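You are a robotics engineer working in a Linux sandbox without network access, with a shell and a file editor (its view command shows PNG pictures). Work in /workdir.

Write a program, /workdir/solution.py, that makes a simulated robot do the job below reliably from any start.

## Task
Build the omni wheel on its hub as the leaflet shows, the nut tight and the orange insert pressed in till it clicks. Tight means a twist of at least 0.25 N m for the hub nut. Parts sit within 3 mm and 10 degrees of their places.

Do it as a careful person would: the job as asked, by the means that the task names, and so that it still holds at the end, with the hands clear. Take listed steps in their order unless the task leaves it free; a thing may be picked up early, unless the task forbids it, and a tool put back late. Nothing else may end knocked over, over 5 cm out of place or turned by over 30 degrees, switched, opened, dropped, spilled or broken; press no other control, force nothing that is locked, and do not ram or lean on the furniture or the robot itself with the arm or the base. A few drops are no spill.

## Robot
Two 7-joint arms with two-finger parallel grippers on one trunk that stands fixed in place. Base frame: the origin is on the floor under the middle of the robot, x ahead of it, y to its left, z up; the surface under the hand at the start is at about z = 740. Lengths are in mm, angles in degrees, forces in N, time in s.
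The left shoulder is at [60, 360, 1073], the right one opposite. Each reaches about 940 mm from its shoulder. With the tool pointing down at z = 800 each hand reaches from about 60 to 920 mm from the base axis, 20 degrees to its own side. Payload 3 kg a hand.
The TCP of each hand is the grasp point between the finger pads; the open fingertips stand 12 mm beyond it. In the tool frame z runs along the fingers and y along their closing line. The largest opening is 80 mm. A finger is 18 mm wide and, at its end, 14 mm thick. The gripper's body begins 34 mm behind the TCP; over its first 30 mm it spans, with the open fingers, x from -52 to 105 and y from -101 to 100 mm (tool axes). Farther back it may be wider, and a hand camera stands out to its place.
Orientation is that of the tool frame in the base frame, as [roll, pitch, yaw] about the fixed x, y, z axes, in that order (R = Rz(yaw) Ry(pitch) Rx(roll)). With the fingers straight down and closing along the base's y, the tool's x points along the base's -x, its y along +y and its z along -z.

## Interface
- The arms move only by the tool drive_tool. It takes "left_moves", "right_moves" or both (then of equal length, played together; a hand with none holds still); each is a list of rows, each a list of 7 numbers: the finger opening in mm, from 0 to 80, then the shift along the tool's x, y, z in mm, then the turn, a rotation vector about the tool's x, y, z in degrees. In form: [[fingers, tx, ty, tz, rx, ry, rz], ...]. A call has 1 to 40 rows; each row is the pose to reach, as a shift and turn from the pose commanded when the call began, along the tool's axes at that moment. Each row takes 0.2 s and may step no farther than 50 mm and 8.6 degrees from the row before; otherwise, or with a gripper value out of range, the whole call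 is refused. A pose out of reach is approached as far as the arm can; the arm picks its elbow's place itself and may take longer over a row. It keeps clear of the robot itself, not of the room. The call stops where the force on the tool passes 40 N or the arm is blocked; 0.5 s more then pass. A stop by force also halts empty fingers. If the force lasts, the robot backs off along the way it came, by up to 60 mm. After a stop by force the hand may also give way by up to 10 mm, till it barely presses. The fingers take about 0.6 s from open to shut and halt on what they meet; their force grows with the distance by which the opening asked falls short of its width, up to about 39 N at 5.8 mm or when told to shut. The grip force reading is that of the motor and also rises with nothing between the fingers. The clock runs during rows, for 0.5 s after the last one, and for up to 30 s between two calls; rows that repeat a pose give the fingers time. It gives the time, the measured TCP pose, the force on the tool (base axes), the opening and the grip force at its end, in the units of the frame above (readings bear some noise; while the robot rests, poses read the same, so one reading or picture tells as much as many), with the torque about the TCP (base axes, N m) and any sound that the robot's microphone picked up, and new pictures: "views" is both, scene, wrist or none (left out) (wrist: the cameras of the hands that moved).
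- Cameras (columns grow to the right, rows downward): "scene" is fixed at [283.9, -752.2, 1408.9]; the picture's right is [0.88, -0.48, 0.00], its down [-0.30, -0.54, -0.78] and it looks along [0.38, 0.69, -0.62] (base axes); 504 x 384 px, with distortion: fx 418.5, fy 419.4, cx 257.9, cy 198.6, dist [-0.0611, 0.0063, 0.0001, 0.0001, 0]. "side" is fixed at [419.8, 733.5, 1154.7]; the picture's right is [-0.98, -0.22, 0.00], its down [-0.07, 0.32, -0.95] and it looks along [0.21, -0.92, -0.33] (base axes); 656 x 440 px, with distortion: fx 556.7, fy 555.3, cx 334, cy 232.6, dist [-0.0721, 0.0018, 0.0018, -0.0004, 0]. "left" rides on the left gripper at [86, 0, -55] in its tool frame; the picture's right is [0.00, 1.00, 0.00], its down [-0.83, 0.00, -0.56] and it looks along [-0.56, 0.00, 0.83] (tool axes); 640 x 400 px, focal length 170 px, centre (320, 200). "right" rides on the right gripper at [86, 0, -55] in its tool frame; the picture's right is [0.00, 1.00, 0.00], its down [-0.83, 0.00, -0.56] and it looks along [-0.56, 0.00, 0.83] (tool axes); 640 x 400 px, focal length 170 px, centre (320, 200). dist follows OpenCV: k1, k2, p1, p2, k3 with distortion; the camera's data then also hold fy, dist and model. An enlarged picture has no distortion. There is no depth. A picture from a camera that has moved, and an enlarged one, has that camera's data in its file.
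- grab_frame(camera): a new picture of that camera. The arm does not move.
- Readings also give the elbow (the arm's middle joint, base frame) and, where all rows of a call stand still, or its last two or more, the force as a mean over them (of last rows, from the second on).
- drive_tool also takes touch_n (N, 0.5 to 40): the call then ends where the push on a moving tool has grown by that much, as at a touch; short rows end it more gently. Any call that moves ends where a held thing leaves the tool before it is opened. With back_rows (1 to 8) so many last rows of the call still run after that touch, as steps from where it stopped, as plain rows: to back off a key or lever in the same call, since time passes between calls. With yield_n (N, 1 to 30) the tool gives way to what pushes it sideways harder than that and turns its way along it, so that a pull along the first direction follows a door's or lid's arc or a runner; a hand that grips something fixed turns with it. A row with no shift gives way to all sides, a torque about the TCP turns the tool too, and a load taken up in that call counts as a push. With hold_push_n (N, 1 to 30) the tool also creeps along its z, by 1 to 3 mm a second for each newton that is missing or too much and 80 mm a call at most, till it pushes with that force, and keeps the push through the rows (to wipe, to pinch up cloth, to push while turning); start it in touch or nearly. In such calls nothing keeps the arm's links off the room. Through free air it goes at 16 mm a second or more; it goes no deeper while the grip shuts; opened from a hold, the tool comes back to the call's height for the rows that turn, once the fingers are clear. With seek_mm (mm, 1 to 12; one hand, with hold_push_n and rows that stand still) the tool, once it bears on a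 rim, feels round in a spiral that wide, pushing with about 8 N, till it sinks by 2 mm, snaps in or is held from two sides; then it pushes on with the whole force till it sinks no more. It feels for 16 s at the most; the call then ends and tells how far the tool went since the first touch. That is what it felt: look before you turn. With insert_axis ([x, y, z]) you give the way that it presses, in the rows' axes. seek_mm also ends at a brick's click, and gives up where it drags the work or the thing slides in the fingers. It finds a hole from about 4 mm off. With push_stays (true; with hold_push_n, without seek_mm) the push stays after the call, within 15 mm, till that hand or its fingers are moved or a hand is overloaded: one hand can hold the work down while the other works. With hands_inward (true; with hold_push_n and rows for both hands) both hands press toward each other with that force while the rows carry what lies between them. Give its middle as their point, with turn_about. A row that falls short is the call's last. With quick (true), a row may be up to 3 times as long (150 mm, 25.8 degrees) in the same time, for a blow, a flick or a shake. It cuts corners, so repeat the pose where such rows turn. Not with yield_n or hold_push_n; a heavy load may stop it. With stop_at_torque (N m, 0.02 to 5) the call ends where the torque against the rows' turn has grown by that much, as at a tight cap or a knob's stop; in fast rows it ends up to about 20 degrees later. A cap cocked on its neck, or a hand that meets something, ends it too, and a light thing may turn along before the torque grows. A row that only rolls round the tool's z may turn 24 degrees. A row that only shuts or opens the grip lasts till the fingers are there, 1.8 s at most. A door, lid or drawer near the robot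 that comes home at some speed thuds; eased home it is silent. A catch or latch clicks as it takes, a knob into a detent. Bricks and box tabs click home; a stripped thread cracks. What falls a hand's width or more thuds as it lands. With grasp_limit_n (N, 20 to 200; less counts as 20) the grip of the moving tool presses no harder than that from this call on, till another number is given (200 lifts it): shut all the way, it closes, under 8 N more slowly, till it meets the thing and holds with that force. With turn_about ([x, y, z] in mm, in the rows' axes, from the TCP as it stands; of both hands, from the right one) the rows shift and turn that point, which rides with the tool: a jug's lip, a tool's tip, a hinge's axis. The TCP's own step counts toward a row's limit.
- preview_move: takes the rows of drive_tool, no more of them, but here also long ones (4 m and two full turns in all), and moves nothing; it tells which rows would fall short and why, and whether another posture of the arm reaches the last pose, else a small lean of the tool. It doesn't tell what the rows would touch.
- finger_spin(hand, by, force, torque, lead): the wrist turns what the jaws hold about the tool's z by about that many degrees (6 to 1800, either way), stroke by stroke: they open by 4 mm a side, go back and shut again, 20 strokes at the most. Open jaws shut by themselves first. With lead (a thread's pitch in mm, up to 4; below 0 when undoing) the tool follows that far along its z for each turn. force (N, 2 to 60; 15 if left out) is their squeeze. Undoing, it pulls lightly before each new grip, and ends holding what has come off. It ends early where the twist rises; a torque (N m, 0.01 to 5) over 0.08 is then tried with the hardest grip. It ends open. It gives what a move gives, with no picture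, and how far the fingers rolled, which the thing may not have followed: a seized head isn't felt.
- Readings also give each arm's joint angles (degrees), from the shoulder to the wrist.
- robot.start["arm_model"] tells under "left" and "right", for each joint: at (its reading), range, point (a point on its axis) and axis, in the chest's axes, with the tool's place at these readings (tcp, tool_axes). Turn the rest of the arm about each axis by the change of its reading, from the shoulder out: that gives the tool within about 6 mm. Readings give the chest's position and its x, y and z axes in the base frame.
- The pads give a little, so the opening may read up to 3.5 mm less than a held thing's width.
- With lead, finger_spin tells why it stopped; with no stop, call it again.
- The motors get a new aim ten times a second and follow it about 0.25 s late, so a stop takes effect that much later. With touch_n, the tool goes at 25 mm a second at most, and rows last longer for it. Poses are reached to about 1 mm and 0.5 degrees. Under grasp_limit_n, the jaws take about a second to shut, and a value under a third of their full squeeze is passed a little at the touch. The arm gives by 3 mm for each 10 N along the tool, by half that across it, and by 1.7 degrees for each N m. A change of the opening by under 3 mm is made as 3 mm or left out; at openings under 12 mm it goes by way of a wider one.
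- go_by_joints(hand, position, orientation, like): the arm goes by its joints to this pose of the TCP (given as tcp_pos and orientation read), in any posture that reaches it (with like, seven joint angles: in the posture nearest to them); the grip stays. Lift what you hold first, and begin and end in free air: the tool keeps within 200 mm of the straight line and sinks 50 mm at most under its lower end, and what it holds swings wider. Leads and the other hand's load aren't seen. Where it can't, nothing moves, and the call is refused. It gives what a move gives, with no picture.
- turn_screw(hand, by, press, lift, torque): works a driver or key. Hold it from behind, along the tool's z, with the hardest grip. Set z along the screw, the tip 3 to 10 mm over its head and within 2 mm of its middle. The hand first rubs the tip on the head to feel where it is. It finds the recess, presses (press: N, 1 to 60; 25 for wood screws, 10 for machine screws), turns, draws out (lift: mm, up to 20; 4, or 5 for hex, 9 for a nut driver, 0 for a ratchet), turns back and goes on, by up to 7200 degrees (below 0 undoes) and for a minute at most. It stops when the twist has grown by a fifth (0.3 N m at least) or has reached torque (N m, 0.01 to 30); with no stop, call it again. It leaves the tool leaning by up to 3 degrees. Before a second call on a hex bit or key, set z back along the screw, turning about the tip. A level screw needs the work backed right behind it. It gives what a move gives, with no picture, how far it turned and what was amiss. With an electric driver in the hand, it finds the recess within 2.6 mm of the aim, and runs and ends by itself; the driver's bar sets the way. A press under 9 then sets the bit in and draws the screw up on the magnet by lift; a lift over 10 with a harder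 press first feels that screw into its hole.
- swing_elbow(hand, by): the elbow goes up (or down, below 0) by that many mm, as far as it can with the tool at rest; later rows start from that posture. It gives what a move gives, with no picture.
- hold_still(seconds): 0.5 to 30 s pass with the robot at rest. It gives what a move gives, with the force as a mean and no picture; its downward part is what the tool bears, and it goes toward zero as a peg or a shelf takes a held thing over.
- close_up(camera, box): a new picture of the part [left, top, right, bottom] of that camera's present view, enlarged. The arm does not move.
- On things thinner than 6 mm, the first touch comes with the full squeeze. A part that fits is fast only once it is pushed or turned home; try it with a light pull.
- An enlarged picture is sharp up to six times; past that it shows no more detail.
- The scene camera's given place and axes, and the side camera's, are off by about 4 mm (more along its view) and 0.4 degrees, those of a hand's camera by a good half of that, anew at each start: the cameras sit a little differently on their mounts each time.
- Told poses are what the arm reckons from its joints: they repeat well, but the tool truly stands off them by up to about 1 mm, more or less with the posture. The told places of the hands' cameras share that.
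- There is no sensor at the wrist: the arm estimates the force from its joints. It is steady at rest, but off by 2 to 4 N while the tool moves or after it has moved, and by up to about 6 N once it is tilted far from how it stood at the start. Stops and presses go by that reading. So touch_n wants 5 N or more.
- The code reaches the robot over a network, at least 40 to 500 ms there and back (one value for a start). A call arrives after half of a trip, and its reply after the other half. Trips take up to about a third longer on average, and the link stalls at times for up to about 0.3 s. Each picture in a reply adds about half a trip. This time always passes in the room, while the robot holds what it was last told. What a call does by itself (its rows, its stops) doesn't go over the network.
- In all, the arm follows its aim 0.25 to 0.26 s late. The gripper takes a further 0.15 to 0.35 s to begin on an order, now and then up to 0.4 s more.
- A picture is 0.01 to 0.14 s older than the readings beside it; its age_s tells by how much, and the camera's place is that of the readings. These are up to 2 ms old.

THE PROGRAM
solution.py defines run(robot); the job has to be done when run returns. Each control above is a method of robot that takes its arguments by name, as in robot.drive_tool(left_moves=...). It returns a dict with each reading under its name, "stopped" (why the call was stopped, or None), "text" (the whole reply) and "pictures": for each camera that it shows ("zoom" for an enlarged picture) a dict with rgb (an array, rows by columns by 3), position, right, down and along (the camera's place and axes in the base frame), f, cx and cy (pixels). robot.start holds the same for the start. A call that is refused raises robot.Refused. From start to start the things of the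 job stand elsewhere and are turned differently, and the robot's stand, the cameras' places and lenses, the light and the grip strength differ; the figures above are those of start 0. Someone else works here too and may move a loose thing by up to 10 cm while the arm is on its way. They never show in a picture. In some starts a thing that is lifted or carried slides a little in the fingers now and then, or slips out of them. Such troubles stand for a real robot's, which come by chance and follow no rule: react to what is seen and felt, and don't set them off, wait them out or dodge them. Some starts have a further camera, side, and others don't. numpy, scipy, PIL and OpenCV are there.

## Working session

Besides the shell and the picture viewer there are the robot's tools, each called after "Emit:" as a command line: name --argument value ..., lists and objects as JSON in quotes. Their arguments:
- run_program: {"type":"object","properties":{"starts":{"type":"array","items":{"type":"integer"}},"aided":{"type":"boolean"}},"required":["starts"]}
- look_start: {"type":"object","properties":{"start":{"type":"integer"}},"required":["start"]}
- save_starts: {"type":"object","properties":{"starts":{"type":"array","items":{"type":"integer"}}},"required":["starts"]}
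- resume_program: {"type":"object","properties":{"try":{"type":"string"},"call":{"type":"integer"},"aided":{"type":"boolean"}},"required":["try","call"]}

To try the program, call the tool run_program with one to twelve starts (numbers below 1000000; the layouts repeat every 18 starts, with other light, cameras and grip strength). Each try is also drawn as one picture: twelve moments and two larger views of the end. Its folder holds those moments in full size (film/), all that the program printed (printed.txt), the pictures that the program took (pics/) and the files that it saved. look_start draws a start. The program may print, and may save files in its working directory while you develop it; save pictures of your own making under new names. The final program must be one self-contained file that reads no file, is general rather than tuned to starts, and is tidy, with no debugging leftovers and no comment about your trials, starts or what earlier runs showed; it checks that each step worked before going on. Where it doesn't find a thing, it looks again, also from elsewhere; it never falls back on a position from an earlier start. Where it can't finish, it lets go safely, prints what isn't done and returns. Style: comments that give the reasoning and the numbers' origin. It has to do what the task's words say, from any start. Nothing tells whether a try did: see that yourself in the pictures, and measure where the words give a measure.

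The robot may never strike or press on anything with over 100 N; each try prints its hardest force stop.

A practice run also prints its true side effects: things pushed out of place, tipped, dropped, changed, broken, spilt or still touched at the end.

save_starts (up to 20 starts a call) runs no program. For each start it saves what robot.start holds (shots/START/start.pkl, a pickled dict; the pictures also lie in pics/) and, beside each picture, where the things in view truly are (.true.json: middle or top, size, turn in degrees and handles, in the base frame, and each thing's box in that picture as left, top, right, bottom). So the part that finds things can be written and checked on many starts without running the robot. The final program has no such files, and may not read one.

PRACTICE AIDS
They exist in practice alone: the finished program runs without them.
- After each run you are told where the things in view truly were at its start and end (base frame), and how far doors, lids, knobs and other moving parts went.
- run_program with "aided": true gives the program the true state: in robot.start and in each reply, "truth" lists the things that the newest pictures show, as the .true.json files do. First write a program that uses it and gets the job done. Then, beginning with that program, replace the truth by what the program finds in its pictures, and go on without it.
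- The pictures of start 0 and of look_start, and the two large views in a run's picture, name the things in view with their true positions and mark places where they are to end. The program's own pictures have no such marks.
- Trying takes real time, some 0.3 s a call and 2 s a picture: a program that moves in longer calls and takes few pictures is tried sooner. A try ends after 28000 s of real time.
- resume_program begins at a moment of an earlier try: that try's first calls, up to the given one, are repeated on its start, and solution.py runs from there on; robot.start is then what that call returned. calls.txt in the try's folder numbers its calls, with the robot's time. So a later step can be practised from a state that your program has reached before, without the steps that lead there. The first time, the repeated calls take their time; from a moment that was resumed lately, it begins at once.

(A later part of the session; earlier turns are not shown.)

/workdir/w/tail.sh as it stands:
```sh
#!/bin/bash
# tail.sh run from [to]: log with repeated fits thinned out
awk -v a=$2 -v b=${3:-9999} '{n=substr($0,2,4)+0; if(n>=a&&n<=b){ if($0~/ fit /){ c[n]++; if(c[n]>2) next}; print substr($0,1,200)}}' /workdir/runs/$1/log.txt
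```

```bash
cd /workdir; sed -n 1,330p src/f_job.py
```

```text
# --------------------------------------------------------- looking and moving

class Bench:
    """What is known of the table, and the moves that keep clear of it."""

    def __init__(self, robot):
        self.robot = robot
        self.arms = [Arm(robot, "left"), Arm(robot, "right")]
        self.parked = set()
        self.ground = np.full(MAP_SIZE, 830.0, np.float32)      # hub high, till it has been seen
        self.wheel = self.table = self.leaflet_foot = None
        self.loose, self.built = [], []
        self.surveys = 0

    def heights(self, without=None):
        return with_parts(self.ground, [part for part in self.built + self.loose if part is not without])

    @property
    def plate(self):
        """The uppermost plate on the hub."""
        return [part for part in self.built if part.shape in (BOTTOM_PLATE, WHITE_PLATE, TOP_PLATE)][-1]

    def has(self, shape):
        return any(part.shape is shape for part in self.built)

    def look(self, arm, point, radius):
        view = arm.look(point, radius)
        view.hub = self.wheel
        return view

    def fly(self, arm, goal):
        """Go up, across and down, no higher than needed: what slips then falls less far."""
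        narrow, wide = sorted([round(arm.width), round(arm.opening)])
        skin = hand_skin(narrow, wide, 5.0)
        if arm.load:
            skin = np.vstack([skin, place(arm.grip.held, arm.load.shape.cloud[::25])])
        heights = self.heights()
        floor = 18 + max(tool[2, 3] - clearance(heights, tool, skin)
                         for tool in [arm.pose] + arm.sweep(arm.pose, goal))
        first, last = (shifted(tool, Z * max(0.0, floor - tool[2, 3])) for tool in (arm.pose, goal))
        # A pose is repeated at each corner, or the lagging arm would cut it.
        way = straight(arm.pose, first) + [first] + arm.sweep(first, last) + [last] + straight(last, goal)
        stopped = arm.drive(way)
        if not stopped and arm.off(goal) > 3:
            stopped = arm.line(goal)
        if stopped or arm.off(goal) > 6:
            raise Trouble(f"the {arm.side} hand did not arrive: {stopped or 'it fell short'}")

    def park(self, arm):
        """Rest aside, but not so near the shoulder that the upper arm has to pass the vertical."""
        rest = [630, arm.sign * 500, 1000]
        if arm not in self.parked:
            self.fly(arm, pointing_down(rest))
            self.parked.add(arm)
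            if abs(arm.twist) > 30:
                arm.unwind(rest)

    def make_way(self, arm):
        """Park the other arm.  Park this one, too, if its upper arm has twisted so far that the
        first joint would soon meet its stop."""
        self.park(self.arms[arm is self.arms[0]])
        if abs(arm.twist) > 65 and not arm.load:
            self.park(arm)

    def travel(self, arm, goal):
        self.make_way(arm)
        self.parked.discard(arm)
        self.fly(arm, goal)

    def table_views(self):
        """Twelve pictures from 285 mm up, at about a pixel to the mm, cropped above the fingers.
        Every other survey stands a little elsewhere, to see behind things."""
        aside = 45 * (self.surveys % 2)
        self.surveys += 1
        views = []
        for arm in sorted(self.arms, key=lambda arm: arm in self.parked):
            for x, y in ((450, 110), (620, 110), (790, 110), (790, 340), (620, 340), (450, 340)):
                self.travel(arm, pointing_down([x - aside / 2, arm.sign * (y + aside), 970]))
                views.append(arm.picture([120, 0, 520, 250]))
            self.park(arm)
        return views

    def wheel_views(self, arm, stands):
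        """Pictures of the wheel from 190 mm, for each (yaw, sideways lean, backward lean)."""
        centre = self.wheel[:3, 3] + Z * (self.plate.shape.top if self.built else 0)
        outward = unit((centre - arm.shoulder) * [1, 1, 0])
        views = []
        for yaw, sideways, backward in stands:
            lean = outward * sideways + np.cross(outward, Z) * backward
            tool = pointing_down(centre, heading(outward) + yaw, lean) @ pose([20, 0, -105])
            while arm.posture(tool)[0] < 20:
                tool = shifted(tool, -10 * outward)
            self.travel(arm, tool)
            views.append(self.look(arm, centre, 85))
        return views

    def find_hub(self, views):
        """Of the two blue stars, the higher one is the bottom plate on its hub."""
        stars = find(views, BOTTOM_PLATE, WORK_LOW, WORK_HIGH, 765, 4)
        frame = max((frame for frame, _ in stars), key=lambda frame: frame[2, 3], default=None)
        if frame is None or frame[2, 3] < 760:      # the top plate lies at about 750, this one at 773
            raise Trouble("the hub was not found")
        return frame

    def calibrate(self, views):
        """Turned and leaned views of the one plate tell how each camera truly sits on its hand."""
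        frames = []
        for arm in self.arms[::-1]:
            arm.opening = 80.0
            near = self.wheel_views(arm, ((80, 0, 15), (0, 24, 5), (0, -24, 5), (-80, 0, 15)))
            near += sorted((view for view in views if view.arm is arm),
                           key=lambda view: apart(view.camera, self.wheel))[:2]
            frame = self.wheel
            for reach in (9.0, 2.0):
                frame, share = fit(near, BOTTOM_PLATE, frame, (6, 6, 6, 1e-3, 1e-3, 3), reach, (3, 3, 3, .4, .4, .4))
            if share < SEEN:
                raise Trouble(f"the {arm.side} camera did not make out the bottom plate")
            frames.append(frame)
        self.wheel = pose((frames[0][:3, 3] + frames[1][:3, 3]) / 2, frames[0][:3, :3])
        self.table = self.wheel[2, 3] - HUB_HEIGHT
        self.built = [Part(HUB, self.wheel), Part(BOTTOM_PLATE, self.wheel)]

    def survey(self):
        """Look over the whole table, and find every part that is not yet in the wheel."""
        views = self.table_views()
        if not self.built:
            for arm in self.arms:
                arm.white = white_gains([view for view in views if view.arm is arm])
            self.wheel = self.find_hub(views)
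            self.calibrate(views)
        found = []
        for shape in GRIPS:
            if shape is ROLLER or not self.has(shape):
                resting = self.table - shape.bottom
                frames = find(views, shape, WORK_LOW, WORK_HIGH, resting + 2, 20 if shape is ROLLER else 3)
                found += [Part(shape, frame) for frame, _ in frames
                          if -4 < frame[2, 3] - resting < 24 and apart(frame, self.wheel) > 35
                          and not any(np.linalg.norm(frame[:3, 3] - part.frame[:3, 3]) < 12 for part in self.built)]
        ground = map_ground(views, self.wheel, found)
        # Red patches on a box are no rollers.  The lists are in the order of their scores.
        found = [part for part in found if ground[cells(part.middle)] < self.table + 30]
        self.loose = []
        for shape in GRIPS:
            self.loose += [part for part in found if part.shape is shape][:self.wanting(shape)]
        if self.leaflet_foot is None:
            self.leaflet_foot = 15 + max([part.middle[0] + part.shape.radius for part in self.loose]
                                         + [self.wheel[0, 3] + 2 * STAR_RADIUS])
        self.ground = with_leaflet(ground, self.leaflet_foot, self.table)

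    def wanting(self, shape):
        return (12 if shape is ROLLER else 1) - sum(part.shape is shape for part in self.built)

    def free_spots(self, part):
        """Poses on bare table that both arms reach, well away from the wheel and all else."""
        bare = (self.heights(part)[::4, ::4] < self.table + 2).astype(np.uint8)
        room = 4 * cv2.distanceTransform(bare, cv2.DIST_L2, 5)
        spots = np.stack(np.meshgrid(*map(np.arange, bare.shape), indexing="ij"), -1) * 4 + MAP_LOW
        score = np.minimum(room, part.shape.radius + 45) - 0.04 * np.linalg.norm(spots - part.middle[:2], axis=-1)
        for arm in self.arms:
            score[np.linalg.norm(spots - arm.shoulder[:2], axis=-1) > 760] = -np.inf
        score[(np.linalg.norm(spots - self.wheel[:2, 3], axis=-1) < 165) | (spots[..., 0] < 440)] = -np.inf
        frames = []
        for _ in range(3):
            best = spots[np.unravel_index(score.argmax(), score.shape)]
            score[np.linalg.norm(spots - best, axis=-1) < 70] = -np.inf
            yaws = (0, 45, 90, 135) if part.shape is ROLLER else (0,)
            frames += [upright([*best, self.table - part.shape.bottom], yaw) for yaw in yaws]
        return frames


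# ------------------------------------------------------------------ handling

class Handler(Bench):
    """Taking parts up and putting them down."""

    def __init__(self, robot):
        super().__init__(robot)
        self.unseen = []    # poses where the close look has failed
        self.moved = []     # poses where parts have been put down

    def choose(self, plans):
        """The cheapest plan that the robot's own preview accepts; a change of arms costs a little."""
        plans = sorted(plans, key=lambda plan: plan.cost + 0.5 * (plan.arm in self.parked))
        refused = []
        for plan in plans:
            arm = plan.arm
            if any(other.arm is arm and angle_between(other.pick, plan.pick) < 6
                   and angle_between(other.put, plan.put) < 6 for other in refused):
                continue
            self.make_way(arm)
            there = arm.sweep(arm.pose, plan.pick)
            if arm.reaches(there + arm.sweep(plan.pick, plan.put, arm.posture(plan.pick)[1])):
                return plan
            refused.append(plan)
            if len(refused) > 12:
                break
        return None

    def in_sight(self, tool, part):
        """Whether the camera sees the part over what stands between."""
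        eye = place(tool, CAMERA[:3, 3])
        line = part.middle + (eye - part.middle) * np.linspace(0.1, 1, 60)[:, None]
        return clearance(self.heights(part), np.eye(4), np.vstack([line, line - 9 * Z])) > 0

    def pick(self, plan):
        arm, part, grip = plan.arm, plan.part, plan.grip
        relative = inverse(part.frame) @ plan.pick
        stands = [shifted(backed(plan.pick, BACK_OFF), Z * rise) for rise in (35, 70, 110)]
        arm.opening = grip.opening
        self.travel(arm, next((tool for tool in stands if self.in_sight(tool, part)), stands[-1]))

        # The part may have been moved since the survey, so it is measured again from near.
        view = self.look(arm, part.middle, part.shape.radius + 14)
        frame, score = refine([view], part.shape, part.frame, lying_leeway(part.shape, 0.7, 4))
        if score > SEEN:
            part.frame = levelled(frame)
        elif not any(apart(part.frame, other) < 3 for other in self.unseen):
            self.unseen.append(part.frame)      # if a new survey finds it here again, that is trusted
            raise Trouble(f"the {part.shape.name} is no longer where it was")
        tool = part.frame @ relative
        near = backed(tool, BACK_OFF)
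        stopped = arm.line(shifted(near, Z * 20)) or arm.align(near, 0.8, touch_n=10, step=5)
        stopped = stopped or arm.line(tool, step=2.5, touch_n=7)
        if stopped and arm.off(tool) > 2.5:
            raise Trouble(f"the hand met something on its way down to the {part.shape.name}")
        arm.set_opening(0)
        for _ in range(2):
            if part.shape is ROLLER and grip.final and arm.width > 32:      # too low: they closed on the pins
                arm.set_opening(grip.opening + 1)
                arm.line(backed(arm.pose, 1.7))
                arm.set_opening(0)
        # The pads give, so the opening reads up to 3.5 mm under the part's width.
        if not grip.width - 4.5 < arm.width < grip.opening - 3:
            raise Trouble(f"the fingers closed to {arm.width} mm on the {part.shape.name}")
        held = inverse(arm.pose) @ tool @ grip.held
        held[1, 3] = grip.held[1, 3]    # closing has centred it, and has squared a roller
        if part.shape is ROLLER:
            held[:3, :3] = grip.held[:3, :3]
        self.loose.remove(part)
        arm.load, arm.grip = part, dataclasses.replace(grip, held=held, width=max(grip.width, round(arm.width + 1)))

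    def measure_held(self, arm):
        """Where the part truly sits between the fingers; it may have slid."""
        shape, guess = arm.load.shape, arm.pose @ arm.grip.held
        centre = place(guess, Z * (shape.bottom + shape.top) / 2)
        view = self.look(arm, centre + arm.pose[:3, 0] * shape.radius / 4, 0.65 * shape.radius + 12)
        yaw = 5 if shape.period else 1e-3
        leeway = (1.5, 2, 2, 1e-3, 0.15, 0.15) if shape is ROLLER else (2, 2, 0.5, 1, 1, yaw)
        frame, score = refine([view], shape, guess, leeway, 4.0, known=True)
        if score < 0.85:    # try it slid and swung between the pads, and take that if it fits clearly better
            slides = [arm.pose @ pose([x, 0, z], turn(Y * pitch)) @ arm.grip.held
                      for x, z, pitch in itertools.product((-5, 0, 5), (0, 5), (-12, 0, 12))]
            other = max((refine([view], shape, slid, np.multiply(leeway, 4), known=True) for slid in slides),
                        key=lambda result: result[1])
            if other[1] > score + 0.15:
                frame, score = other
        if score < SEEN:
            raise Trouble(f"the {shape.name} could not be made out in the hand")
        arm.grip.held = inverse(arm.pose) @ frame

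    def let_go(self, arm):
        """Open a little, and back out along the fingers, then upward."""
        part = arm.load
        part.frame = arm.pose @ arm.grip.held
        arm.load = None
        arm.set_opening(release_opening(arm.grip))
        clear = backed(arm.pose, BACK_OFF)
        arm.drive(straight(arm.pose, clear, 4) + straight(clear, shifted(clear, Z * 20)))
        return part

    def set_down(self, arm):
        """Put what the hand holds on a free spot of the table."""
        part, heights = arm.load, self.heights()
        options = [option for spot in self.free_spots(part) for option in
                   stances(arm, heights, part.shape, spot, arm.grip, release_opening(arm.grip))]
        if not options:
            raise Trouble(f"there is no place to put the {part.shape.name} down")
        tool = min(options, key=lambda option: option[0] + abs(arm.posture(option[1])[1] - arm.roll) / 250)[1]
        self.travel(arm, shifted(tool, Z * 18))
        arm.lower(19.5, 6)
        self.loose.append(self.let_go(arm))
        part.frame = upright([*part.frame[:2, 3], self.table - part.shape.bottom], heading(part.frame[:3, 0]))
        self.moved.append(part.frame)

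    def was_moved(self, part):
        return any(apart(part.frame, other) < 10 for other in self.moved)

    def on_thread(self, part):
        return (part.shape is NUT and apart(part.frame, self.wheel) < 3 and tilt_of(part.frame) < 3
                and part.frame[2, 3] < self.wheel[2, 3] + THREAD_TOP - 2)

    def move_aside(self, part):
        """Take a part to where it can be gripped in any way.  Tell whether that was possible."""
        if self.was_moved(part) or self.on_thread(part):
            return False
        plan = self.choose(list_plans(self.arms, self.heights(part), part, self.free_spots(part)[::3], False))
        if plan:
            self.pick(plan)
            self.set_down(plan.arm)
        return plan is not None

    def make_room(self, part):
        """Move the part aside, or else a neighbour that may be in the way.  Tell whether one was moved."""
        if self.move_aside(part):
            return True
        if grip_cost(self.arms, with_parts(self.ground, self.built), part, False) == math.inf:
            return False
        neighbours = sorted((other for other in self.loose if other is not part
                             and apart(other.frame, part.frame) < other.shape.radius + 80),
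                            key=lambda other: apart(other.frame, part.frame) - other.shape.radius)
        return any(self.move_aside(other) for other in neighbours)

    def plan_for(self, shape, goals):
        """A plan that takes a loose part of this shape to one of the goals.  Parts near the wheel
        go first, to make room.  With no direct way, the part or its neighbours are moved first."""
        while True:
            parts = sorted((part for part in self.loose if part.shape is shape),
                           key=lambda part: apart(part.frame, self.wheel))
            if not parts:
                raise Trouble(f"no loose {shape.name} is in sight")
            plans = []
            for rank, part in enumerate(parts):
                for plan in list_plans(self.arms, self.heights(part), part, goals, True):
                    plan.cost += 0.7 * rank
                    plans.append(plan)
                if plans and min(plan.cost for plan in plans) < 1.5 + 0.7 * rank:
                    break
            plan = self.choose(plans)
```

```bash
cd /workdir; sed -n 331,660p src/f_job.py
```

```text
            if (not plan or plan.cost > 8) and any(self.make_room(part) for part in ([plan.part] if plan else parts)):
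                continue
            if not plan:
                raise Trouble(f"no grip takes a {shape.name} to the wheel")
            return plan

    def clear_around(self):
        """Move parts away while it is still easy, if the growing wheel would make them hard to grip."""
        lower = [Part(ROLLER, seat) for seat in seats(Part(BOTTOM_PLATE, self.wheel))]
        rest = [Part(shape, self.wheel @ pose(Z * level)) for shape, level in LEVEL.items()]
        both = lower + rest[:1] + [Part(ROLLER, seat) for seat in seats(rest[0])]
        before = {ROLLER: lower if self.wanting(ROLLER) > 6 else both, WHITE_PLATE: lower,
                  TOP_PLATE: both, NUT: both + rest[1:2], INSERT: both + rest[1:3]}
        now = with_parts(self.ground, self.built)
        for part in sorted(self.loose, key=lambda part: -part.frame[0, 3]):
            if 70 < apart(part.frame, self.wheel) < 190:
                later = grip_cost(self.arms, with_parts(now, before[part.shape]), part, True)
                while later > 5 and later > grip_cost(self.arms, now, part, False) + 1:
                    if not self.make_room(part) or self.was_moved(part):
                        break


# ------------------------------------------------------------------ assembly

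def seats(plate):
    """The poses of the six rollers in the bottom plate or in the white one."""
    top, first = (0, 0) if plate.shape is BOTTOM_PLATE else (22, 30)
    return [plate.frame @ upright(Z * (top - SEAT_DEPTH), first + yaw) @ upright(X * SEAT_RADIUS, 90)
            for yaw in SIXTHS]


def ring(radius, count):
    """Nudges (x, y, yaw) all round."""
    return [(x, y, 0) for x, y, _ in radius * around(np.arange(count) * 360 / count)]


class Builder(Handler):
    """The steps of the leaflet, and how to go on after a mishap."""

    def __init__(self, robot):
        super().__init__(robot)
        self.felt_tight = self.clicked = False

    def empty_seats(self):
        return [seat for seat in seats(self.plate)
                if not any(np.linalg.norm(part.frame[:3, 3] - seat[:3, 3]) < 8 for part in self.built)]

    def plate_view(self, arm):
        return self.look(arm, place(self.plate.frame, Z * min(self.plate.shape.top, 22)), 68)

    def measure_plate(self, views):
        """The uppermost plate as an arm sees it from where it stands."""
        plate = self.plate
        frame, score = max((refine(views, plate.shape, plate.frame @ upright([0, 0, 0], by), (2, 2, 1, 0.1, 0.1, 3), 3.0)
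                            for by in (0, 4, -4)), key=lambda result: result[1])
        if score < SEEN:
            raise Trouble(f"the {plate.shape.name} on the hub could not be made out")
        # The wheel doesn't shift, but the hub may turn some degrees in its foot, and a plate on the hub.
        plate.frame = upright(plate.frame[:3, 3], heading(frame[:3, 0]))
        return Part(plate.shape, frame)

    def tool_for(self, arm, goal, planned):
        """The tool pose that puts the part, as it is now held, at the goal.  Of the turns that
        leave the part looking the same, the one nearest to the planned pose is taken."""
        shape, tool = arm.load.shape, goal @ inverse(arm.grip.held)
        options = [goal @ turned @ inverse(goal) @ tool for turned in likenesses(shape, True)[1]]
        if shape is ROLLER or shape is NUT:     # round things may be turned freely about their axis
            axis = goal[:3, 0] if shape is ROLLER else goal[:3, 2]
            rest = [axis * (axis @ turn_vector(planned[:3, :3] @ option[:3, :3].T)) for option in options]
            options = [turned_about(option, goal[:3, 3], by) for option, by in zip(options, rest)]
        return min(options, key=lambda option: angle_between(option, planned))

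    def is_filled(self, views, seat):
        """A pin that rests on the plate beside its notch would lift the roller's middle by 2.2 mm,
        shift it by over 1 mm, and tilt it by 7 degrees."""
        frame, score = refine(views, ROLLER, seat, (1, 1, 0.3, 1e-3, 0.7, 3), 4.0)
        return (score > SEEN and np.linalg.norm(frame[:3, 3] - seat[:3, 3]) < 2.2
                and abs(frame[:3, 0] @ seat[:3, 0]) > math.cos(math.radians(4.5)))

    def seat_roller(self):
        plan = self.plan_for(ROLLER, [shifted(seat, Z * 3.5) for seat in self.empty_seats()])
        arm = plan.arm
        self.pick(plan)
        self.travel(arm, shifted(plan.put, Z * 22))
        # The barrel has 0.65 mm of play at each end, about what sight and arm achieve; where it
        # lands on the plate, it is tried a little to either side.
        for attempt, (along, across) in enumerate(((0, 0), (0, 0), (0.6, 0), (-0.6, 0), (0, 0.8), (0, -0.8),
                                                   (1.2, 0), (-1.2, 0))):
            if attempt < 2:
                self.measure_held(arm)
                seat = min(seats(self.measure_plate([self.plate_view(arm)])), key=lambda seat: apart(seat, plan.goal))
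            tool = self.tool_for(arm, seat @ pose([along, across, 0]), plan.put)
            # The fingertips stop just over the plate, and the roller falls the last millimetre.
            tips = place(tool, np.array(list(itertools.product((-9, 9), (-29, 29), (12,)))))[:, 2].min()
            tool = shifted(tool, Z * max(0.5, seat[2, 3] + SEAT_DEPTH + 0.6 - tips))
            entry = seat[2, 3] + SEAT_DEPTH + ROLLER.END + 1.5 - (tool @ arm.grip.held)[2, 3]
            arm.align(shifted(tool, Z * entry), 0.22)
            arm.lower(arm.pose[2, 3] - tool[2, 3], 5)
            if (arm.pose @ arm.grip.held)[2, 3] < seat[2, 3] + SEAT_DEPTH + 0.8:
                break
            arm.line(shifted(tool, Z * (22 if attempt == 0 else entry + 1)), step=5)
        else:
            raise Trouble("a roller did not go into its seat")
        part = self.let_go(arm)
        if not self.is_filled([self.look(arm, seat[:3, 3], 32)], seat):
            self.loose.append(part)
            raise Trouble("a roller does not lie right in its seat")
        self.built.append(Part(ROLLER, shifted(plan.goal, -Z * 3.5)))

    def plan_to_hub(self, shape):
        return self.plan_for(shape, [pose(self.wheel[:3, 3] + Z * LEVEL[shape], self.plate.frame[:3, :3])])

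    def fetch(self, plan):
        """Measure the wheel from the posture that will place the part, fetch the part, and hold it
        over the hub.  Gives the part's goal."""
        arm, shape = plan.arm, plan.part.shape
        goal = self.measure_goal(arm, shape, plan.put)
        self.pick(plan)
        self.travel(arm, shifted(plan.put, Z * (THREAD_TOP - LEVEL[shape] + 10)))
        self.measure_held(arm)
        tool = self.tool_for(arm, goal, plan.put)
        if clearance(self.heights(), tool, hand_skin(arm.grip.width, release_opening(arm.grip), 0.0)) < -1.5:
            raise Trouble(f"the {shape.name} has slid too far in the fingers")
        return goal

    def measure_goal(self, arm, shape, tool):
        """A plate's, the nut's or the insert's place, as seen from over the tool pose that will put it there."""
        arm.opening = 80.0
        self.travel(arm, shifted(tool, Z * (THREAD_TOP - LEVEL[shape] + 25)))
        view = self.plate_view(arm)
        seen = self.measure_plate([view])
        goal = upright(place(seen.frame, Z * (LEVEL[shape] - LEVEL.get(seen.shape, 0))), heading(seen.frame[:3, 0]))
        if shape in (NUT, INSERT):      # these go by the hub's own top, not by a plate that has play on it
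            view = arm.look(place(self.wheel, Z * THREAD_TOP), 22)
            hub, score = refine([view], HUB, goal @ pose(-Z * LEVEL[shape]), (1, 1, 0.2, 1e-3, 1e-3, 1e-3), 1.5)
            if score > SEEN:
                goal[:2, 3] = hub[:2, 3]
        elif not all(self.is_filled([view], seat) for seat in seats(seen)):
            raise Trouble(f"a roller is missing under the {shape.name}")
        return goal

    def confirm(self, arm, shape, goal, within):
        """Enter the part as built if it is seen in its place."""
        view = self.look(arm, place(goal, Z * shape.top / 2), shape.radius + 8)
        frame, score = refine([view], shape, goal, (0.7, 0.7, 3, 2, 2, 4 if shape.period else 1e-3), 4.0, known=True)
        if score < SEEN or abs(frame[2, 3] - goal[2, 3]) > within or tilt_of(frame) > 3:
            raise Trouble(f"the {shape.name} does not sit in its place")
        self.built.append(Part(shape, upright(self.wheel[:3, 3] + Z * LEVEL[shape], heading(frame[:3, 0]))))

    def work_down(self, plan, goal, enough, nudges):
        """Lower the held part over the hub till it is within enough mm of its goal.  Where it
        catches, lift it a little and try again, shifted and turned by each nudge in turn."""
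        arm, shape = plan.arm, plan.part.shape
        short = THREAD_TOP - LEVEL[shape]
        for x, y, yaw in nudges:
            tool = self.tool_for(arm, goal @ upright([x, y, 0], yaw), plan.put)
            arm.align(shifted(tool, Z * (short + 2)), 0.25)
            arm.lower(arm.pose[2, 3] - tool[2, 3] + 1, 6)
            self.measure_held(arm)      # the touch may have moved it between the pads
            short = (arm.pose @ arm.grip.held)[2, 3] - goal[2, 3]
            if short < enough:
                return
            arm.line(shifted(arm.pose, Z * 2))
        raise Trouble(f"the {shape.name} caught on the hub")

    def mount_plate(self, shape):
        plan = self.plan_to_hub(shape)
        arm, goal = plan.arm, self.fetch(plan)
        # It has 0.4 mm of play on the hexagon, and its gaps must pass all six rollers' ends.
        self.work_down(plan, goal, 2.0, ring(0, 2) + [(0, 0, yaw) for yaw in (0.6, -0.6, 1.2, -1.2)] + ring(0.6, 6))
        self.let_go(arm)
        arm.line(shifted(arm.pose, Z * 25))
        self.confirm(arm, shape, goal, 2.0)

    def mount_nut(self):
        plan = self.plan_to_hub(NUT)
        arm = plan.arm
        if self.on_thread(plan.part):
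            self.pick(plan)
            goal = pose([*plan.part.frame[:2, 3], plan.goal[2, 3]])
        else:
            goal = self.fetch(plan)
            # From 9 mm over its place, the nut slips some 5 mm down before the thread takes it.
            self.work_down(plan, goal, 6.5, ring(0, 2) + ring(1, 6))
        # Grip anew, with the tool on the hub's axis and the fingertips 4 mm over the nut's underside.
        height = (arm.pose @ arm.grip.held)[2, 3] + 4 + 12
        arm.load = None
        arm.set_opening(58)
        arm.align(pointing_down([*goal[:2, 3], height], yaw_and_lean(arm.pose)[0]), 0.5)
        # It takes about three turns, made in calls of half a minute.  The stop is set a fifth over the twist
        # asked for, since a weak grip slips from about 0.35 N m on.  A last stroke adds what the pads can carry.
        self.felt_tight = any(arm.spin(by, 20, share * TIGHT) for by, share in [(420, 1.2)] * 4 + [(45, 1.08)])
        arm.spin(25, 60, 1.8 * TIGHT)
        self.square_wheel(arm)
        arm.line(shifted(arm.pose, Z * 45))
        self.confirm(arm, NUT, goal, 1.5)

    def square_wheel(self, arm):
        """Tightening turns the hub through its play in the foot, about 4 degrees.  With the fingers
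        still round the nut, turn it back, with far less twist than would loosen the nut."""
        seen = self.measure_plate([self.plate_view(arm)])
        by = wrap(heading(self.wheel[:3, 0]) - heading(seen.frame[:3, 0]), 60)
        if abs(by) > 1:
            arm.set_opening(0)
            arm.line(turned_about(arm.pose, arm.pose[:3, 3], Z * by), stop_at_torque=0.4 * TIGHT)
            arm.set_opening(58)

    def mount_insert(self):
        plan = self.plan_to_hub(INSERT)
        arm, goal = plan.arm, self.fetch(plan)
        # The bore has a sharp rim, and takes the shank from 0.5 mm off.  Let go on the rim, 6.5 mm up,
        # the insert would topple; from half way in, it slides on to its catch.
        self.work_down(plan, goal, 3.5, ring(0, 3) + ring(0.5, 6) + ring(1, 8))
        self.clicked = self.clicked or arm.heard_click
        self.let_go(arm)
        # Between the pads it would slide and swing under the 20 N that it takes, so the shut fingertips press it.
        top = pointing_down(place(goal, Z * (INSERT.top + 12)), yaw_and_lean(arm.pose)[0])
        arm.set_opening(0)
        for force in (25, 30, 30):
            if not self.clicked:
                arm.align(shifted(top, Z * 6), 0.5)
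                arm.lower(8, 5)
                arm.press(force)
                self.clicked = arm.heard_click
        arm.line(shifted(top, Z * 20), step=5)
        arm.opening = 60.0
        arm.line(shifted(top, Z * 30))
        if not self.clicked:
            raise Trouble("the insert did not click")
        self.confirm(arm, INSERT, goal, 2.0)

    def wanted(self):
        """What is next on the leaflet, if anything."""
        if not self.has(TOP_PLATE) and self.empty_seats():
            return ROLLER
        return next((shape for shape in LEVEL if not self.has(shape)), None)

    def build(self):
        while shape := self.wanted():
            if shape is ROLLER:
                self.seat_roller()
            elif shape is NUT:
                self.mount_nut()
            elif shape is INSERT:
                self.mount_insert()
            else:
                self.clear_around()
                self.mount_plate(shape)

    def free_hands(self):
        """Put down what is still held, and rise clear of whatever may have fallen on the wheel."""
        for arm in self.arms:
            if arm.load:
                self.set_down(arm)
            elif arm.pose[2, 3] < 890:
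                if arm.opening == 0 and arm.width > 1:
                    arm.set_opening(min(arm.width + 7, 80))
                arm.line(backed(arm.pose, BACK_OFF), step=5)
                arm.line(shifted(arm.pose, Z * max(0.0, 890 - arm.pose[2, 3])))

    def inspect_rollers(self, views):
        """See which seats are filled.  Gives any other rollers on the wheel."""
        seen = self.measure_plate(views)
        level = seats(seen)[0][2, 3]
        self.built = [part for part in self.built if part.shape is not ROLLER or part.frame[2, 3] < level - 8]
        self.built += [Part(ROLLER, seat) for seat, there in zip(seats(self.plate), seats(seen))
                       if self.is_filled(views, there)]
        centre = self.wheel[:2, 3]
        return [Part(ROLLER, frame) for frame, _ in find(views, ROLLER, centre - 66, centre + 66, level + 5, 9)
                if frame[2, 3] > level - 10
                and not any(np.linalg.norm(frame[:3, 3] - part.frame[:3, 3]) < 10 for part in self.built)]

    def inspect_wheel(self):
        """After a mishap, see what is on the hub.  Gives the parts that lie there out of place."""
        views = self.wheel_views(min(self.arms, key=lambda arm: arm in self.parked), ((70, 0, 10), (-70, 0, 10)))
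        shape, centre = self.wanted(), self.wheel[:2, 3]
        if shape is not ROLLER:
            level = self.wheel[2, 3] + LEVEL[shape]
            heights = np.arange(level - 4, self.wheel[2, 3] + THREAD_TOP + 5, 6)
            found = [result for z in heights for result in find(views, shape, centre - 50, centre + 50, z, 1)
                     if result[0][2, 3] > level - (4 if shape.radius > 50 else 14)]
            if found:
                frame = max(found, key=lambda result: result[1])[0]
                home = apart(frame, self.wheel) < 3 and frame[2, 3] < level + 1.5 and tilt_of(frame) < 3
                if not home or shape is NUT or shape is INSERT and not self.clicked:
                    return [Part(shape, frame)]
                self.built.append(Part(shape, upright([*centre, level], heading(frame[:3, 0]))))
        return [] if self.has(TOP_PLATE) else self.inspect_rollers(views)

    def take_stock(self):
        self.free_hands()
        strays = self.inspect_wheel() if self.built and self.wanted() else []
        self.survey()
        self.loose = strays + [part for part in self.loose
                               if all(np.linalg.norm(part.middle - stray.middle) > 12 for stray in strays)]
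        for part in strays:
            if part.shape is not ROLLER:    # it hides the wheel, so it is fetched anew from the table
                self.move_aside(part)
        self.clear_around()

    def undone(self):
        missing = [f"{self.wanting(shape)} x {shape.name}" for shape in GRIPS if self.wanting(shape)]
        if missing:
            return "not in the wheel: " + ", ".join(missing)
        return None if self.felt_tight else f"the fingers slipped on the nut before its twist reached {TIGHT} N m"


def run(robot):
    builder = Builder(robot)
    setbacks = collections.Counter()    # by how many parts were in place
    while max(setbacks.values(), default=0) < PATIENCE:
        try:
            builder.take_stock()
            builder.build()
            break
        except (Trouble, robot.Refused) as trouble:
            print("Looking again, since", trouble)
            setbacks[len(builder.built)] += 1
    for _ in range(3):
        try:
            builder.free_hands()
            for arm in builder.arms:
                builder.park(arm)
            break
        except Trouble as trouble:
            print("The hands are not clear yet, since", trouble)
    print(f"Not done: {builder.undone()}." if builder.undone() else "The wheel is built.")
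```

```bash
cd /workdir; cat runs/032_start4/printed.txt | head -60; grep -n "finger_spin" runs/032_start4/calls.txt | cut -c1-400; grep -n -i "spin\|DROP" runs/032_start4/log.txt | cut -c1-300
```

```text
drop roller 2 12 [658. -10. 853.]
Looking again, since the roller slipped from the fingers
drop roller 0 9 [556.  57. 815.]
Looking again, since the roller slipped from the fingers
drop roller 9 17 [594.   8. 829.]
Looking again, since the roller slipped from the fingers
drop top plate 8 14 [712.  46. 863.]
Looking again, since the top plate slipped from the fingers
drop nut 7 12 [659. 113. 855.]
Looking again, since the nut slipped from the fingers
before [('white', -90.0, 788.0), ('blue ', -90.0, 804.0), ('hub n', 147.0, 818.0)] [179.6, 0.8, -39.4] [0.32, -0.29, -0.23]
after [('white', -90.0, 788.0), ('blue ', -90.0, 804.0), ('hub n', 147.0, 818.0)] [179.6, 0.8, -39.4] [0.32, -0.29, -0.24]
Looking again, since the fingers closed to 0.0 mm on the insert
end [('white', -90.0, 788.0), ('blue ', -90.0, 804.0), ('hub n', 147.0, 818.0)] [179.9, 0.4, -149.1] [0.31, -0.23, -0.21]
Not done: the fingers slipped on the nut before its twist reached 0.25 N m.
calls 694 time 1438.9
594:594 1148.6 s finger_spin
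595:595 1189.3 s finger_spin
596:596 1221.4 s finger_spin
597:597 1253.8 s finger_spin
598:598 1269.0 s finger_spin
599:599 1274.8 s finger_spin
13:[  52  120.5] DROP roller row 2 of 12 [657.5   -9.6  852.88]
48:[ 110  244.9] DROP roller row 0 of 9 [555.7   56.7  789.86]
153:[ 260  503.9] DROP roller row 9 of 17 [625.46  20.58 829.48]
372:[ 467  881.0] DROP top plate row 8 of 14 [724.43  13.85 863.21]
424:[ 530 1012.3] DROP nut row 7 of 12 [629.47 117.46 855.19]
449:[ 594 1148.6]    spin 420.0 3
450:[ 595 1189.3]    spin 420.0 4
451:[ 596 1221.4]    spin 420.0 4
452:[ 597 1253.8]    spin 420.0 4
453:[ 598 1269.0]    spin 45.0 2
454:[ 599 1274.8]    spin 25.0 1
```

```bash
cd /workdir; cat runs/032_start17/printed.txt | head -40; echo; cat runs/032_start12/printed.txt | head -40; cat w/z_dev.py
```

```text
drop roller 9 15 [703.  72. 865.]
Looking again, since the roller slipped from the fingers
drop roller 9 17 [594.  38. 855.]
Looking again, since the roller slipped from the fingers
Looking again, since the white plate caught on the hub
Looking again, since the white plate caught on the hub
Looking again, since the white plate caught on the hub
Not done: not in the wheel: 6 x roller, 1 x white plate, 1 x top plate, 1 x nut, 1 x insert.
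calls 588 time 921.0

drop nut 1 18 [818.  18. 830.]
Looking again, since the nut slipped from the fingers
Looking again, since the nut is no longer where it was
drop roller 0 10 [492. -14. 814.]
Looking again, since the roller slipped from the fingers
drop roller 0 16 [472. 106. 806.]
Looking again, since the roller slipped from the fingers
drop roller 7 13 [731. -52. 837.]
Looking again, since the roller slipped from the fingers
Looking again, since no loose roller is in sight
Looking again, since no loose roller is in sight
Looking again, since no grip takes a roller to the wheel
Looking again, since no loose roller is in sight
Not done: not in the wheel: 1 x roller, 1 x top plate, 1 x nut, 1 x insert.
calls 605 time 1113.9


# ======== DEV LOGGING ========
np.set_printoptions(precision=2, suppress=True, linewidth=170)
_LOG = open("log.txt", "w")
_T = [0.0, 0]
_JL = open("joints.txt", "w")
PATIENCE = 4
def log(*a):
    print(f"[{_T[1]:4d} {_T[0]:6.1f}]", *a, file=_LOG, flush=True)
def P(f):
    return f"{f[:3,3]} h{heading(f[:3,0]):.1f} t{tilt_of(f):.1f}"
def D(a, b):
    d = inverse(b) @ a
    return f"{d[:3,3]}{turn_vector(d[:3,:3])}"
class _Spy:
    def __init__(s, r): s._r = r
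    def __getattr__(s, n):
        f = getattr(s._r, n)
        if n in ("start", "Refused"): return f
        def g(**k):
            _T[1] += 1
            r = f(**k)
            _T[0] = r.get("time", _T[0])
            if r.get("stopped") or r.get("heard"): log("   !", n, str(r.get("stopped")).replace("the force on the tool changed by as much as was asked; the commanded pose now lies on the row's line, as far along as the tool got", "touch"), r.get("heard"), r.get("left_ft_force"), r.get("right_ft_force"))
            if n == "preview_move" and "every row is in reach" not in r["text"]: log("   preview:", r["text"][:160])
            if "time" in r: print(_T[1], n, r["time"], *[(r[a + "_tcp_pos"], r[a + "_orientation"], r[a + "_joint angles"], r[a + "_gripper_width"], r[a + "_grip_force"], r[a + "_ft_force"]) for a in ("left", "right") if a + "_moves" in k or k.get("hand") == a], file=_JL, flush=True)
            if n == "finger_spin": log("   spin", r.get("fingers rolled"), r.get("strokes"))
            return r
        return g
def _wrap(cls, name, after=None, before=None):
    f = getattr(cls, name)
    def g(s, *a, **k):
        if before: before(s, *a, **k)
        r = f(s, *a, **k)
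        if after: after(s, r, *a, **k)
        return r
    setattr(cls, name, g)
_refine = refine
_QUIET = [False]
def refine(views, shape, frame, leeway, reach=6.0, known=False):
    r = _refine(views, shape, frame, leeway, reach, known)
    if not _QUIET[0]: _keep(views, shape, frame, leeway, reach, r)
    if not _QUIET[0]: log(f"   fit {shape.name} {r[1]:.2f} {P(r[0])} d{D(r[0], frame)}")
    return r
_find = find
def find(*a):
    _QUIET[0] = True
    r = _find(*a)
    _QUIET[0] = False
    log("   find", a[1].name, [(f[:3, 3].round().astype(int).tolist(), round(float(s), 2)) for f, s in r])
    return r
_wrap(Handler, "pick", before=lambda s, p: log(f"PICK {p.part.shape.name} {p.arm.side} c{p.cost:.1f} w{p.grip.width} o{p.grip.opening} {P(p.part.frame)} -> {p.goal[:3,3]} lean {yaw_and_lean(p.pick)[1][:2]} {yaw_and_lean(p.put)[1][:2]} yaw {yaw_and_lean(p.pick)[0]:.0f} {yaw_and_lean(p.put)[0]:.0f}"),
      after=lambda s, r, p: log(f"   got w{p.arm.width} held {p.arm.grip.held[:3,3]}"))
_wrap(Handler, "measure_held", after=lambda s, r, arm: log(f"   held {arm.grip.held[:3,3]} {turn_vector(arm.grip.held[:3,:3] @ DOWN)}"))
_wrap(Arm, "lower", after=lambda s, r, by, force: log(f"   lowered by {by:.1f} f{force}: {s.pose[:3,3]}"), before=lambda s, by, force: log(f"   from {s.pose[:3,3]}"))
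_wrap(Arm, "align", after=lambda s, r, goal, within, **k: log(f"   aligned {D(s.pose, goal)}"))
_wrap(Bench, "calibrate", after=lambda s, r, v: log("wheel", P(s.wheel), [D(a.mount, np.eye(4)) for a in s.arms]))
_wrap(Bench, "survey", after=lambda s, r: log("survey", len(s.loose), "leaflet", s.leaflet_foot))
_wrap(Handler, "set_down", after=lambda s, r, arm: log("set down", P(s.loose[-1].frame)))
_Trouble_init = Trouble.__init__
def _ti(s, *a):
    log("TROUBLE", *a)
    _Trouble_init(s, *a)
Trouble.__init__ = _ti
_run = run
def run(robot):
    try:
        _run(_Spy(robot))
    finally:
        print("calls", _T[1], "time", _T[0])
import pickle as _pickle
_KEPT = open("fits.pkl", "wb")
_seen_views = {}
def _keep(views, shape, frame, leeway, reach, r):
    vs = []
    for v in views:
        key = id(v)
        new = key not in _seen_views or _seen_views[key] is not v
        _seen_views.clear() if len(_seen_views) > 8 else None
        _seen_views[key] = v
        vs.append(dict(key=key, jpg=cv2.imencode(".png", v.rgb)[1] if new else None, focal=v.focal, centre=v.centre, told=v.told, tool=v.tool, width=v.width, hub=v.hub, mount=v.arm.mount, white=v.arm.white, side=v.arm.side))
    _pickle.dump(dict(call=_T[1], shape=shape.name, guess=frame, leeway=leeway, reach=reach, result=r, views=vs), _KEPT); _KEPT.flush()
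```

```bash
cd /workdir; w/tail.sh 032_start4 420 | tail -75; grep -n "" runs/032_start4/joints.txt | awk -F: '{print $2}' | awk '$1>=585 && $1<=603' | cut -c1-220; ls runs/032_start4; tail -5 runs/032_start4/calls.txt
```

```text
[ 538 1030.4]    find nut []
[ 538 1030.4]    find nut []
[ 565 1078.9]    find roller [([714, 154, 792], 0.79), ([795, 467, 758], 0.54), ([825, 528, 743], 0.49), ([826, 514, 739], 0.46), ([757, 475, 759], 0.46)]
[ 565 1078.9]    find nut [([581, 116, 739], 0.78)]
[ 565 1078.9]    find insert [([482, 222, 740], 0.96)]
[ 565 1078.9] survey 2 leaflet 852.3557115306285
[ 568 1093.5]    fit top plate 0.86 [688.52 109.69 794.03] h31.0 t0.1 d[-0.8   0.84 -1.01][-0.04  0.1   0.03]
[ 568 1093.5]    fit top plate 0.86 [688.51 109.69 794.03] h31.0 t0.1 d[-0.74  0.9  -1.01][-0.04  0.11 -3.96]
[ 569 1093.5]    fit hub 0.98 [688.57 109.35 772.58] h31.0 t0.0 d[-0.16 -0.34  0.56][-0. -0.  0.]
[ 569 1093.5] PICK nut left c3.4 w48 o60 [580.78 116.31 739.25] h0.0 t0.0 -> [689.63 109.38 813.04] lean [ 0. -7.] [ 3.6  -6.01] yaw 0 31
[ 571 1097.7]    fit nut 0.93 [580.3  116.27 739.41] h0.0 t0.3 d[-0.48 -0.04  0.16][-0.24 -0.22  0.  ]
[ 573 1101.0]    aligned [-0.1   0.03  0.11][0.4  0.   0.01]
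[ 575 1105.0]    got w46.7 held [-0.35  0.   15.64]
[ 577 1108.2]    fit nut 0.98 [690.71 109.7  831.83] h30.8 t1.3 d[ 0.42  0.1  -0.4 ][-0.64  0.05  0.  ]
[ 577 1108.2]    held [-0.72  0.1  16.09] [ 0.94  6.85 -0.03]
[ 585 1116.8]    aligned [-0.07  0.54  0.13][-0.34  0.15  0.11]
[ 585 1116.8]    from [686.3 108.2 838.8]
[ 586 1119.4]    lowered by 11.9 f6: [686.6 108.  828.4]
[ 587 1119.4]    fit nut 0.91 [688.85 109.26 812.43] h30.8 t0.5 d[-0.03 -0.5  -0.09][0.19 0.11 0.  ]
[ 587 1119.4]    held [-0.67 -0.4  16.16] [ 0.75  6.97 -0.02]
[ 593 1126.7]    aligned [0.57 0.17 0.23][-0.1   0.1   0.17]
[ 594 1148.6]    spin 420.0 3
[ 595 1189.3]    spin 420.0 4
[ 596 1221.4]    spin 420.0 4
[ 597 1253.8]    spin 420.0 4
[ 598 1269.0]    spin 45.0 2
[ 599 1274.8]    spin 25.0 1
[ 601 1275.8]    fit top plate 0.71 [688.36 109.92 794.29] h29.6 t0.1 d[-0.81  1.12 -0.75][-0.08  0.07 -1.32]
[ 601 1275.8]    fit top plate 0.71 [688.36 109.92 794.29] h29.6 t0.1 d[-0.73  1.17 -0.75][-0.08  0.07 -5.32]
[ 604 1279.0]    fit nut 0.85 [688.62 108.78 812.9 ] h31.0 t0.6 d[-0.25 -0.51  0.87][-0.52  0.35  0.01]
[ 608 1290.9]    fit top plate 0.73 [688.88 109.91 794.14] h29.7 t0.1 d[-0.39  0.83 -0.9 ][-0.04  0.13  0.02]
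[ 608 1290.9]    fit top plate 0.73 [688.88 109.91 794.14] h29.7 t0.1 d[-0.34  0.86 -0.9 ][-0.03  0.13 -3.98]
[ 609 1290.9]    fit hub 1.00 [688.27 109.4  772.86] h29.7 t0.0 d[-0.83 -0.16  0.71][-0. -0.  0.]
[ 609 1290.9] PICK insert left c1.1 w25 o37 [482.25 221.79 739.79] h-5.3 t0.0 -> [689.63 109.38 815.54] lean [ 0. -0.] [ 0. -0.] yaw 55 30
[ 611 1295.7]    fit insert 0.78 [481.99 221.65 740.08] h-4.4 t0.2 d[-0.24 -0.16  0.28][-0.19  0.01  0.91]
[ 613 1299.0]    aligned [-0.01  0.24  0.18][-0.   -0.1  -0.03]
[ 615 1303.0] TROUBLE the fingers closed to 0.0 mm on the insert
[ 622 1316.3]    find insert []
[ 622 1316.3]    find insert []
[ 622 1316.3]    find insert []
[ 648 1363.8]    find roller []
[ 648 1363.8]    find insert [([525, 296, 740], 0.98)]
[ 648 1363.8] survey 1 leaflet 852.3557115306285
[ 651 1376.5]    fit top plate 0.73 [689.34 109.83 794.03] h29.7 t0.1 d[-0.04  0.53 -1.01][-0.04  0.13  0.  ]
[ 651 1376.5]    fit top plate 0.73 [689.34 109.83 794.03] h29.7 t0.1 d[ 0.    0.53 -1.01][-0.04  0.13 -4.  ]
[ 652 1376.5]    fit hub 1.00 [688.75 109.37 772.76] h29.7 t0.0 d[-0.79 -0.12  0.73][-0. -0. -0.]
[ 652 1376.5] PICK insert left c1.1 w25 o37 [525.26 296.33 739.9 ] h-3.6 t0.0 -> [689.63 109.38 815.54] lean [ 0. -0.] [ 0. -0.] yaw 56 30
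[ 654 1381.8]    fit insert 0.82 [525.24 297.05 739.99] h-1.7 t0.2 d[-0.07  0.72  0.08][-0.18  0.    1.94]
[ 656 1385.2]    aligned [ 0.19 -0.55 -0.31][ 0.1  -0.   -0.27]
[ 658 1389.1]    got w23.7 held [-0.05  0.   21.21]
[ 660 1392.9]    fit insert 0.95 [689.2  109.5  833.11] h28.5 t0.7 d[-0.43  0.31 -0.08][-0.11 -0.53 -1.45]
[ 660 1392.9]    held [ 0.39  0.31 21.29] [ 0.01 -0.53  1.21]
[ 666 1399.4]    aligned [ 0.22 -0.34 -0.08][ 0.02 -0.23 -0.33]
[ 666 1399.4]    from [689.4 109.  844.4]
[ 667 1401.2]    ! drive_tool stopped in row 5 (left hand): touch None [-3.3, -0.7, -0.9] [0.3, 1.1, 0.0]
[ 667 1401.2]    lowered by 9.6 f6: [689.1 109.3 842.5]
[ 668 1401.2]    fit insert 0.92 [688.64 109.16 821.59] h30.0 t0.3 d[ 0.04 -0.19  0.38][ 0.07 -0.1  -0.02]
[ 668 1401.2]    held [ 0.36  0.12 20.91] [-0.05 -0.63  1.23]
[ 671 1404.7]    aligned [0.21 0.03 1.  ][0.15 0.17 0.19]
[ 671 1404.7]    from [689.1 109.5 843.5]
[ 672 1406.3]    ! drive_tool stopped in row 4 (left hand): touch None [-2.0, 0.3, 0.6] [0.3, 1.1, -0.1]
[ 672 1406.3]    lowered by 9.1 f6: [689.2 109.3 842.8]
[ 673 1406.3]    fit insert 0.94 [688.92 108.89 821.47] h29.3 t0.3 d[ 0.21 -0.25 -0.42][-0.05  0.01 -0.13]
[ 673 1406.3]    held [ 0.15 -0.14 21.33] [-0.   -0.61  1.36]
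[ 679 1412.8]    aligned [ 0.08  0.07 -0.1 ][-0.19  0.49 -0.18]
[ 679 1412.8]    from [688.9 109.7 844.9]
[ 680 1415.2]    lowered by 10.0 f6: [689.  109.5 837.4]
[ 681 1415.2]    fit insert 0.94 [688.89 109.37 816.14] h30.1 t0.4 d[0.36 0.01 0.07][-0.09 -0.03  0.29]
[ 681 1415.2]    held [-0.21 -0.13 21.26] [ 0.09 -0.64  1.07]
[ 685 1422.5]    aligned [-0.02 -0.45  0.73][-0.2 -0.1 -0. ]
[ 685 1422.5]    from [689.  109.  850.1]
[ 686 1424.5]    ! drive_tool stopped in row 6 (left hand): touch None [-2.4, -0.7, -1.8] [0.7, 0.7, -0.4]
[ 686 1424.5]    lowered by 8.0 f5: [688.9 108.9 847.6]
[ 687 1427.7]    ! drive_tool None snap [-12.4, 2.9, 25.7] [0.8, 0.8, -0.3]
[ 690 1430.8]    fit insert 0.94 [688.64 109.14 815.75] h32.0 t0.3 d[-0.21 -0.14  1.22][-0.17 -0.27  2.33]
585 drive_tool 1116.8 ([686.3, 108.2, 838.8], [178.7, 6.7, -149.3], [6.9, 39.6, 17.7, 99.3, -26.2, 42.2, 70.8], 46.7, 39.0, [-1.2, -1.3, -2.5])
586 drive_tool 1119.4 ([686.6, 108.0, 828.4], [178.8, 6.8, -149.3], [7.4, 40.8, 17.2, 99.1, -26.7, 41.1, 71.2], 46.7, 38.9, [0.0, 0.9, 2.5])
588 drive_tool 1121.5 ([686.5, 107.6, 827.3], [178.8, 6.8, -149.3], [7.4, 40.9, 17.2, 99.1, -26.7, 41.0, 71.2], 57.7, 0.0, [-1.3, -0.4, 0.2])
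589 drive_tool 1122.7 ([688.1, 109.0, 828.5], [179.9, -0.2, -148.9], [3.0, 42.7, 21.3, 96.3, -20.3, 45.0, 64.9], 57.7, 0.0, [-2.3, -0.4, -1.3])
590 drive_tool 1123.7 ([688.2, 110.1, 828.0], [-179.7, 0.1, -149.4], [2.8, 42.5, 21.4, 96.8, -20.5, 44.2, 64.4], 57.7, 0.1, [-2.4, -0.7, -1.7])
591 drive_tool 1124.7 ([689.2, 109.8, 828.0], [179.9, -0.1, -149.4], [3.0, 42.9, 21.3, 96.0, -20.4, 45.2, 64.3], 57.7, 0.0, [-2.2, -1.1, -2.0])
592 drive_tool 1125.7 ([689.0, 108.7, 829.5], [179.9, -0.1, -148.8], [3.1, 42.7, 21.3, 96.1, -20.2, 45.2, 64.9], 57.7, 0.1, [-1.9, -1.3, -1.0])
593 drive_tool 1126.7 ([688.0, 109.2, 828.2], [179.9, -0.1, -149.4], [3.0, 42.7, 21.3, 96.3, -20.4, 45.0, 64.4], 57.7, 0.0, [-3.2, -0.7, -0.5])
594 finger_spin 1148.6 ([689.7, 110.5, 827.2], [180.0, -0.2, -29.6], [-16.6, 53.2, 46.1, 94.1, -46.1, 53.2, -162.5], 71.1, 0.1, [-1.6, 0.4, -1.5])
595 finger_spin 1189.3 ([689.9, 111.3, 826.7], [-179.5, 0.2, 90.0], [3.1, 43.1, 21.1, 95.8, -19.7, 45.2, -57.0], 71.1, 0.2, [-2.9, -0.3, -1.3])
596 finger_spin 1221.4 ([689.8, 111.3, 827.2], [-179.9, 0.4, 29.4], [-4.1, 45.5, 29.7, 95.2, -28.4, 47.3, -112.7], 71.1, 0.1, [-1.8, -0.3, -0.2])
597 finger_spin 1253.8 ([689.5, 110.8, 828.4], [179.7, 0.6, -30.6], [-10.9, 49.1, 38.6, 94.3, -37.2, 50.8, -168.0], 71.1, 0.1, [-4.0, -0.4, 0.0])
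598 finger_spin 1269.0 ([689.7, 110.4, 828.8], [179.9, 0.9, -14.2], [-8.7, 47.9, 35.7, 94.3, -34.1, 50.1, -153.3], 71.1, 0.1, [-2.2, 0.7, -0.3])
599 finger_spin 1274.8 ([689.6, 110.4, 828.8], [179.6, 0.8, -39.4], [-11.6, 49.7, 39.6, 93.9, -38.2, 51.7, -176.4], 70.8, 0.1, [-2.2, -1.3, -0.4])
600 drive_tool 1275.8 ([689.6, 110.4, 828.7], [179.6, 0.8, -39.4], [-11.6, 49.7, 39.6, 93.9, -38.2, 51.7, -176.4], 70.8, 0.1, [-2.0, -1.4, -0.5])
602 drive_tool 1277.6 ([689.6, 110.4, 828.8], [179.6, 0.8, -39.4], [-11.6, 49.7, 39.6, 93.9, -38.2, 51.7, -176.4], 70.8, 0.0, [-2.0, -1.3, -0.5])
603 drive_tool 1279.0 ([689.1, 111.0, 872.7], [179.6, 0.8, -39.4], [-13.3, 45.5, 42.1, 94.6, -35.6, 55.1, -177.6], 70.8, 0.1, [-2.5, 1.0, -1.8])
calls.txt
film
film.png
fits.pkl
joints.txt
log.txt
pics
printed.txt
solution.py
690 1431.1 s close_up
691 1432.2 s drive_tool
692 1433.9 s drive_tool
693 1434.9 s drive_tool
694 1438.9 s drive_tool
```

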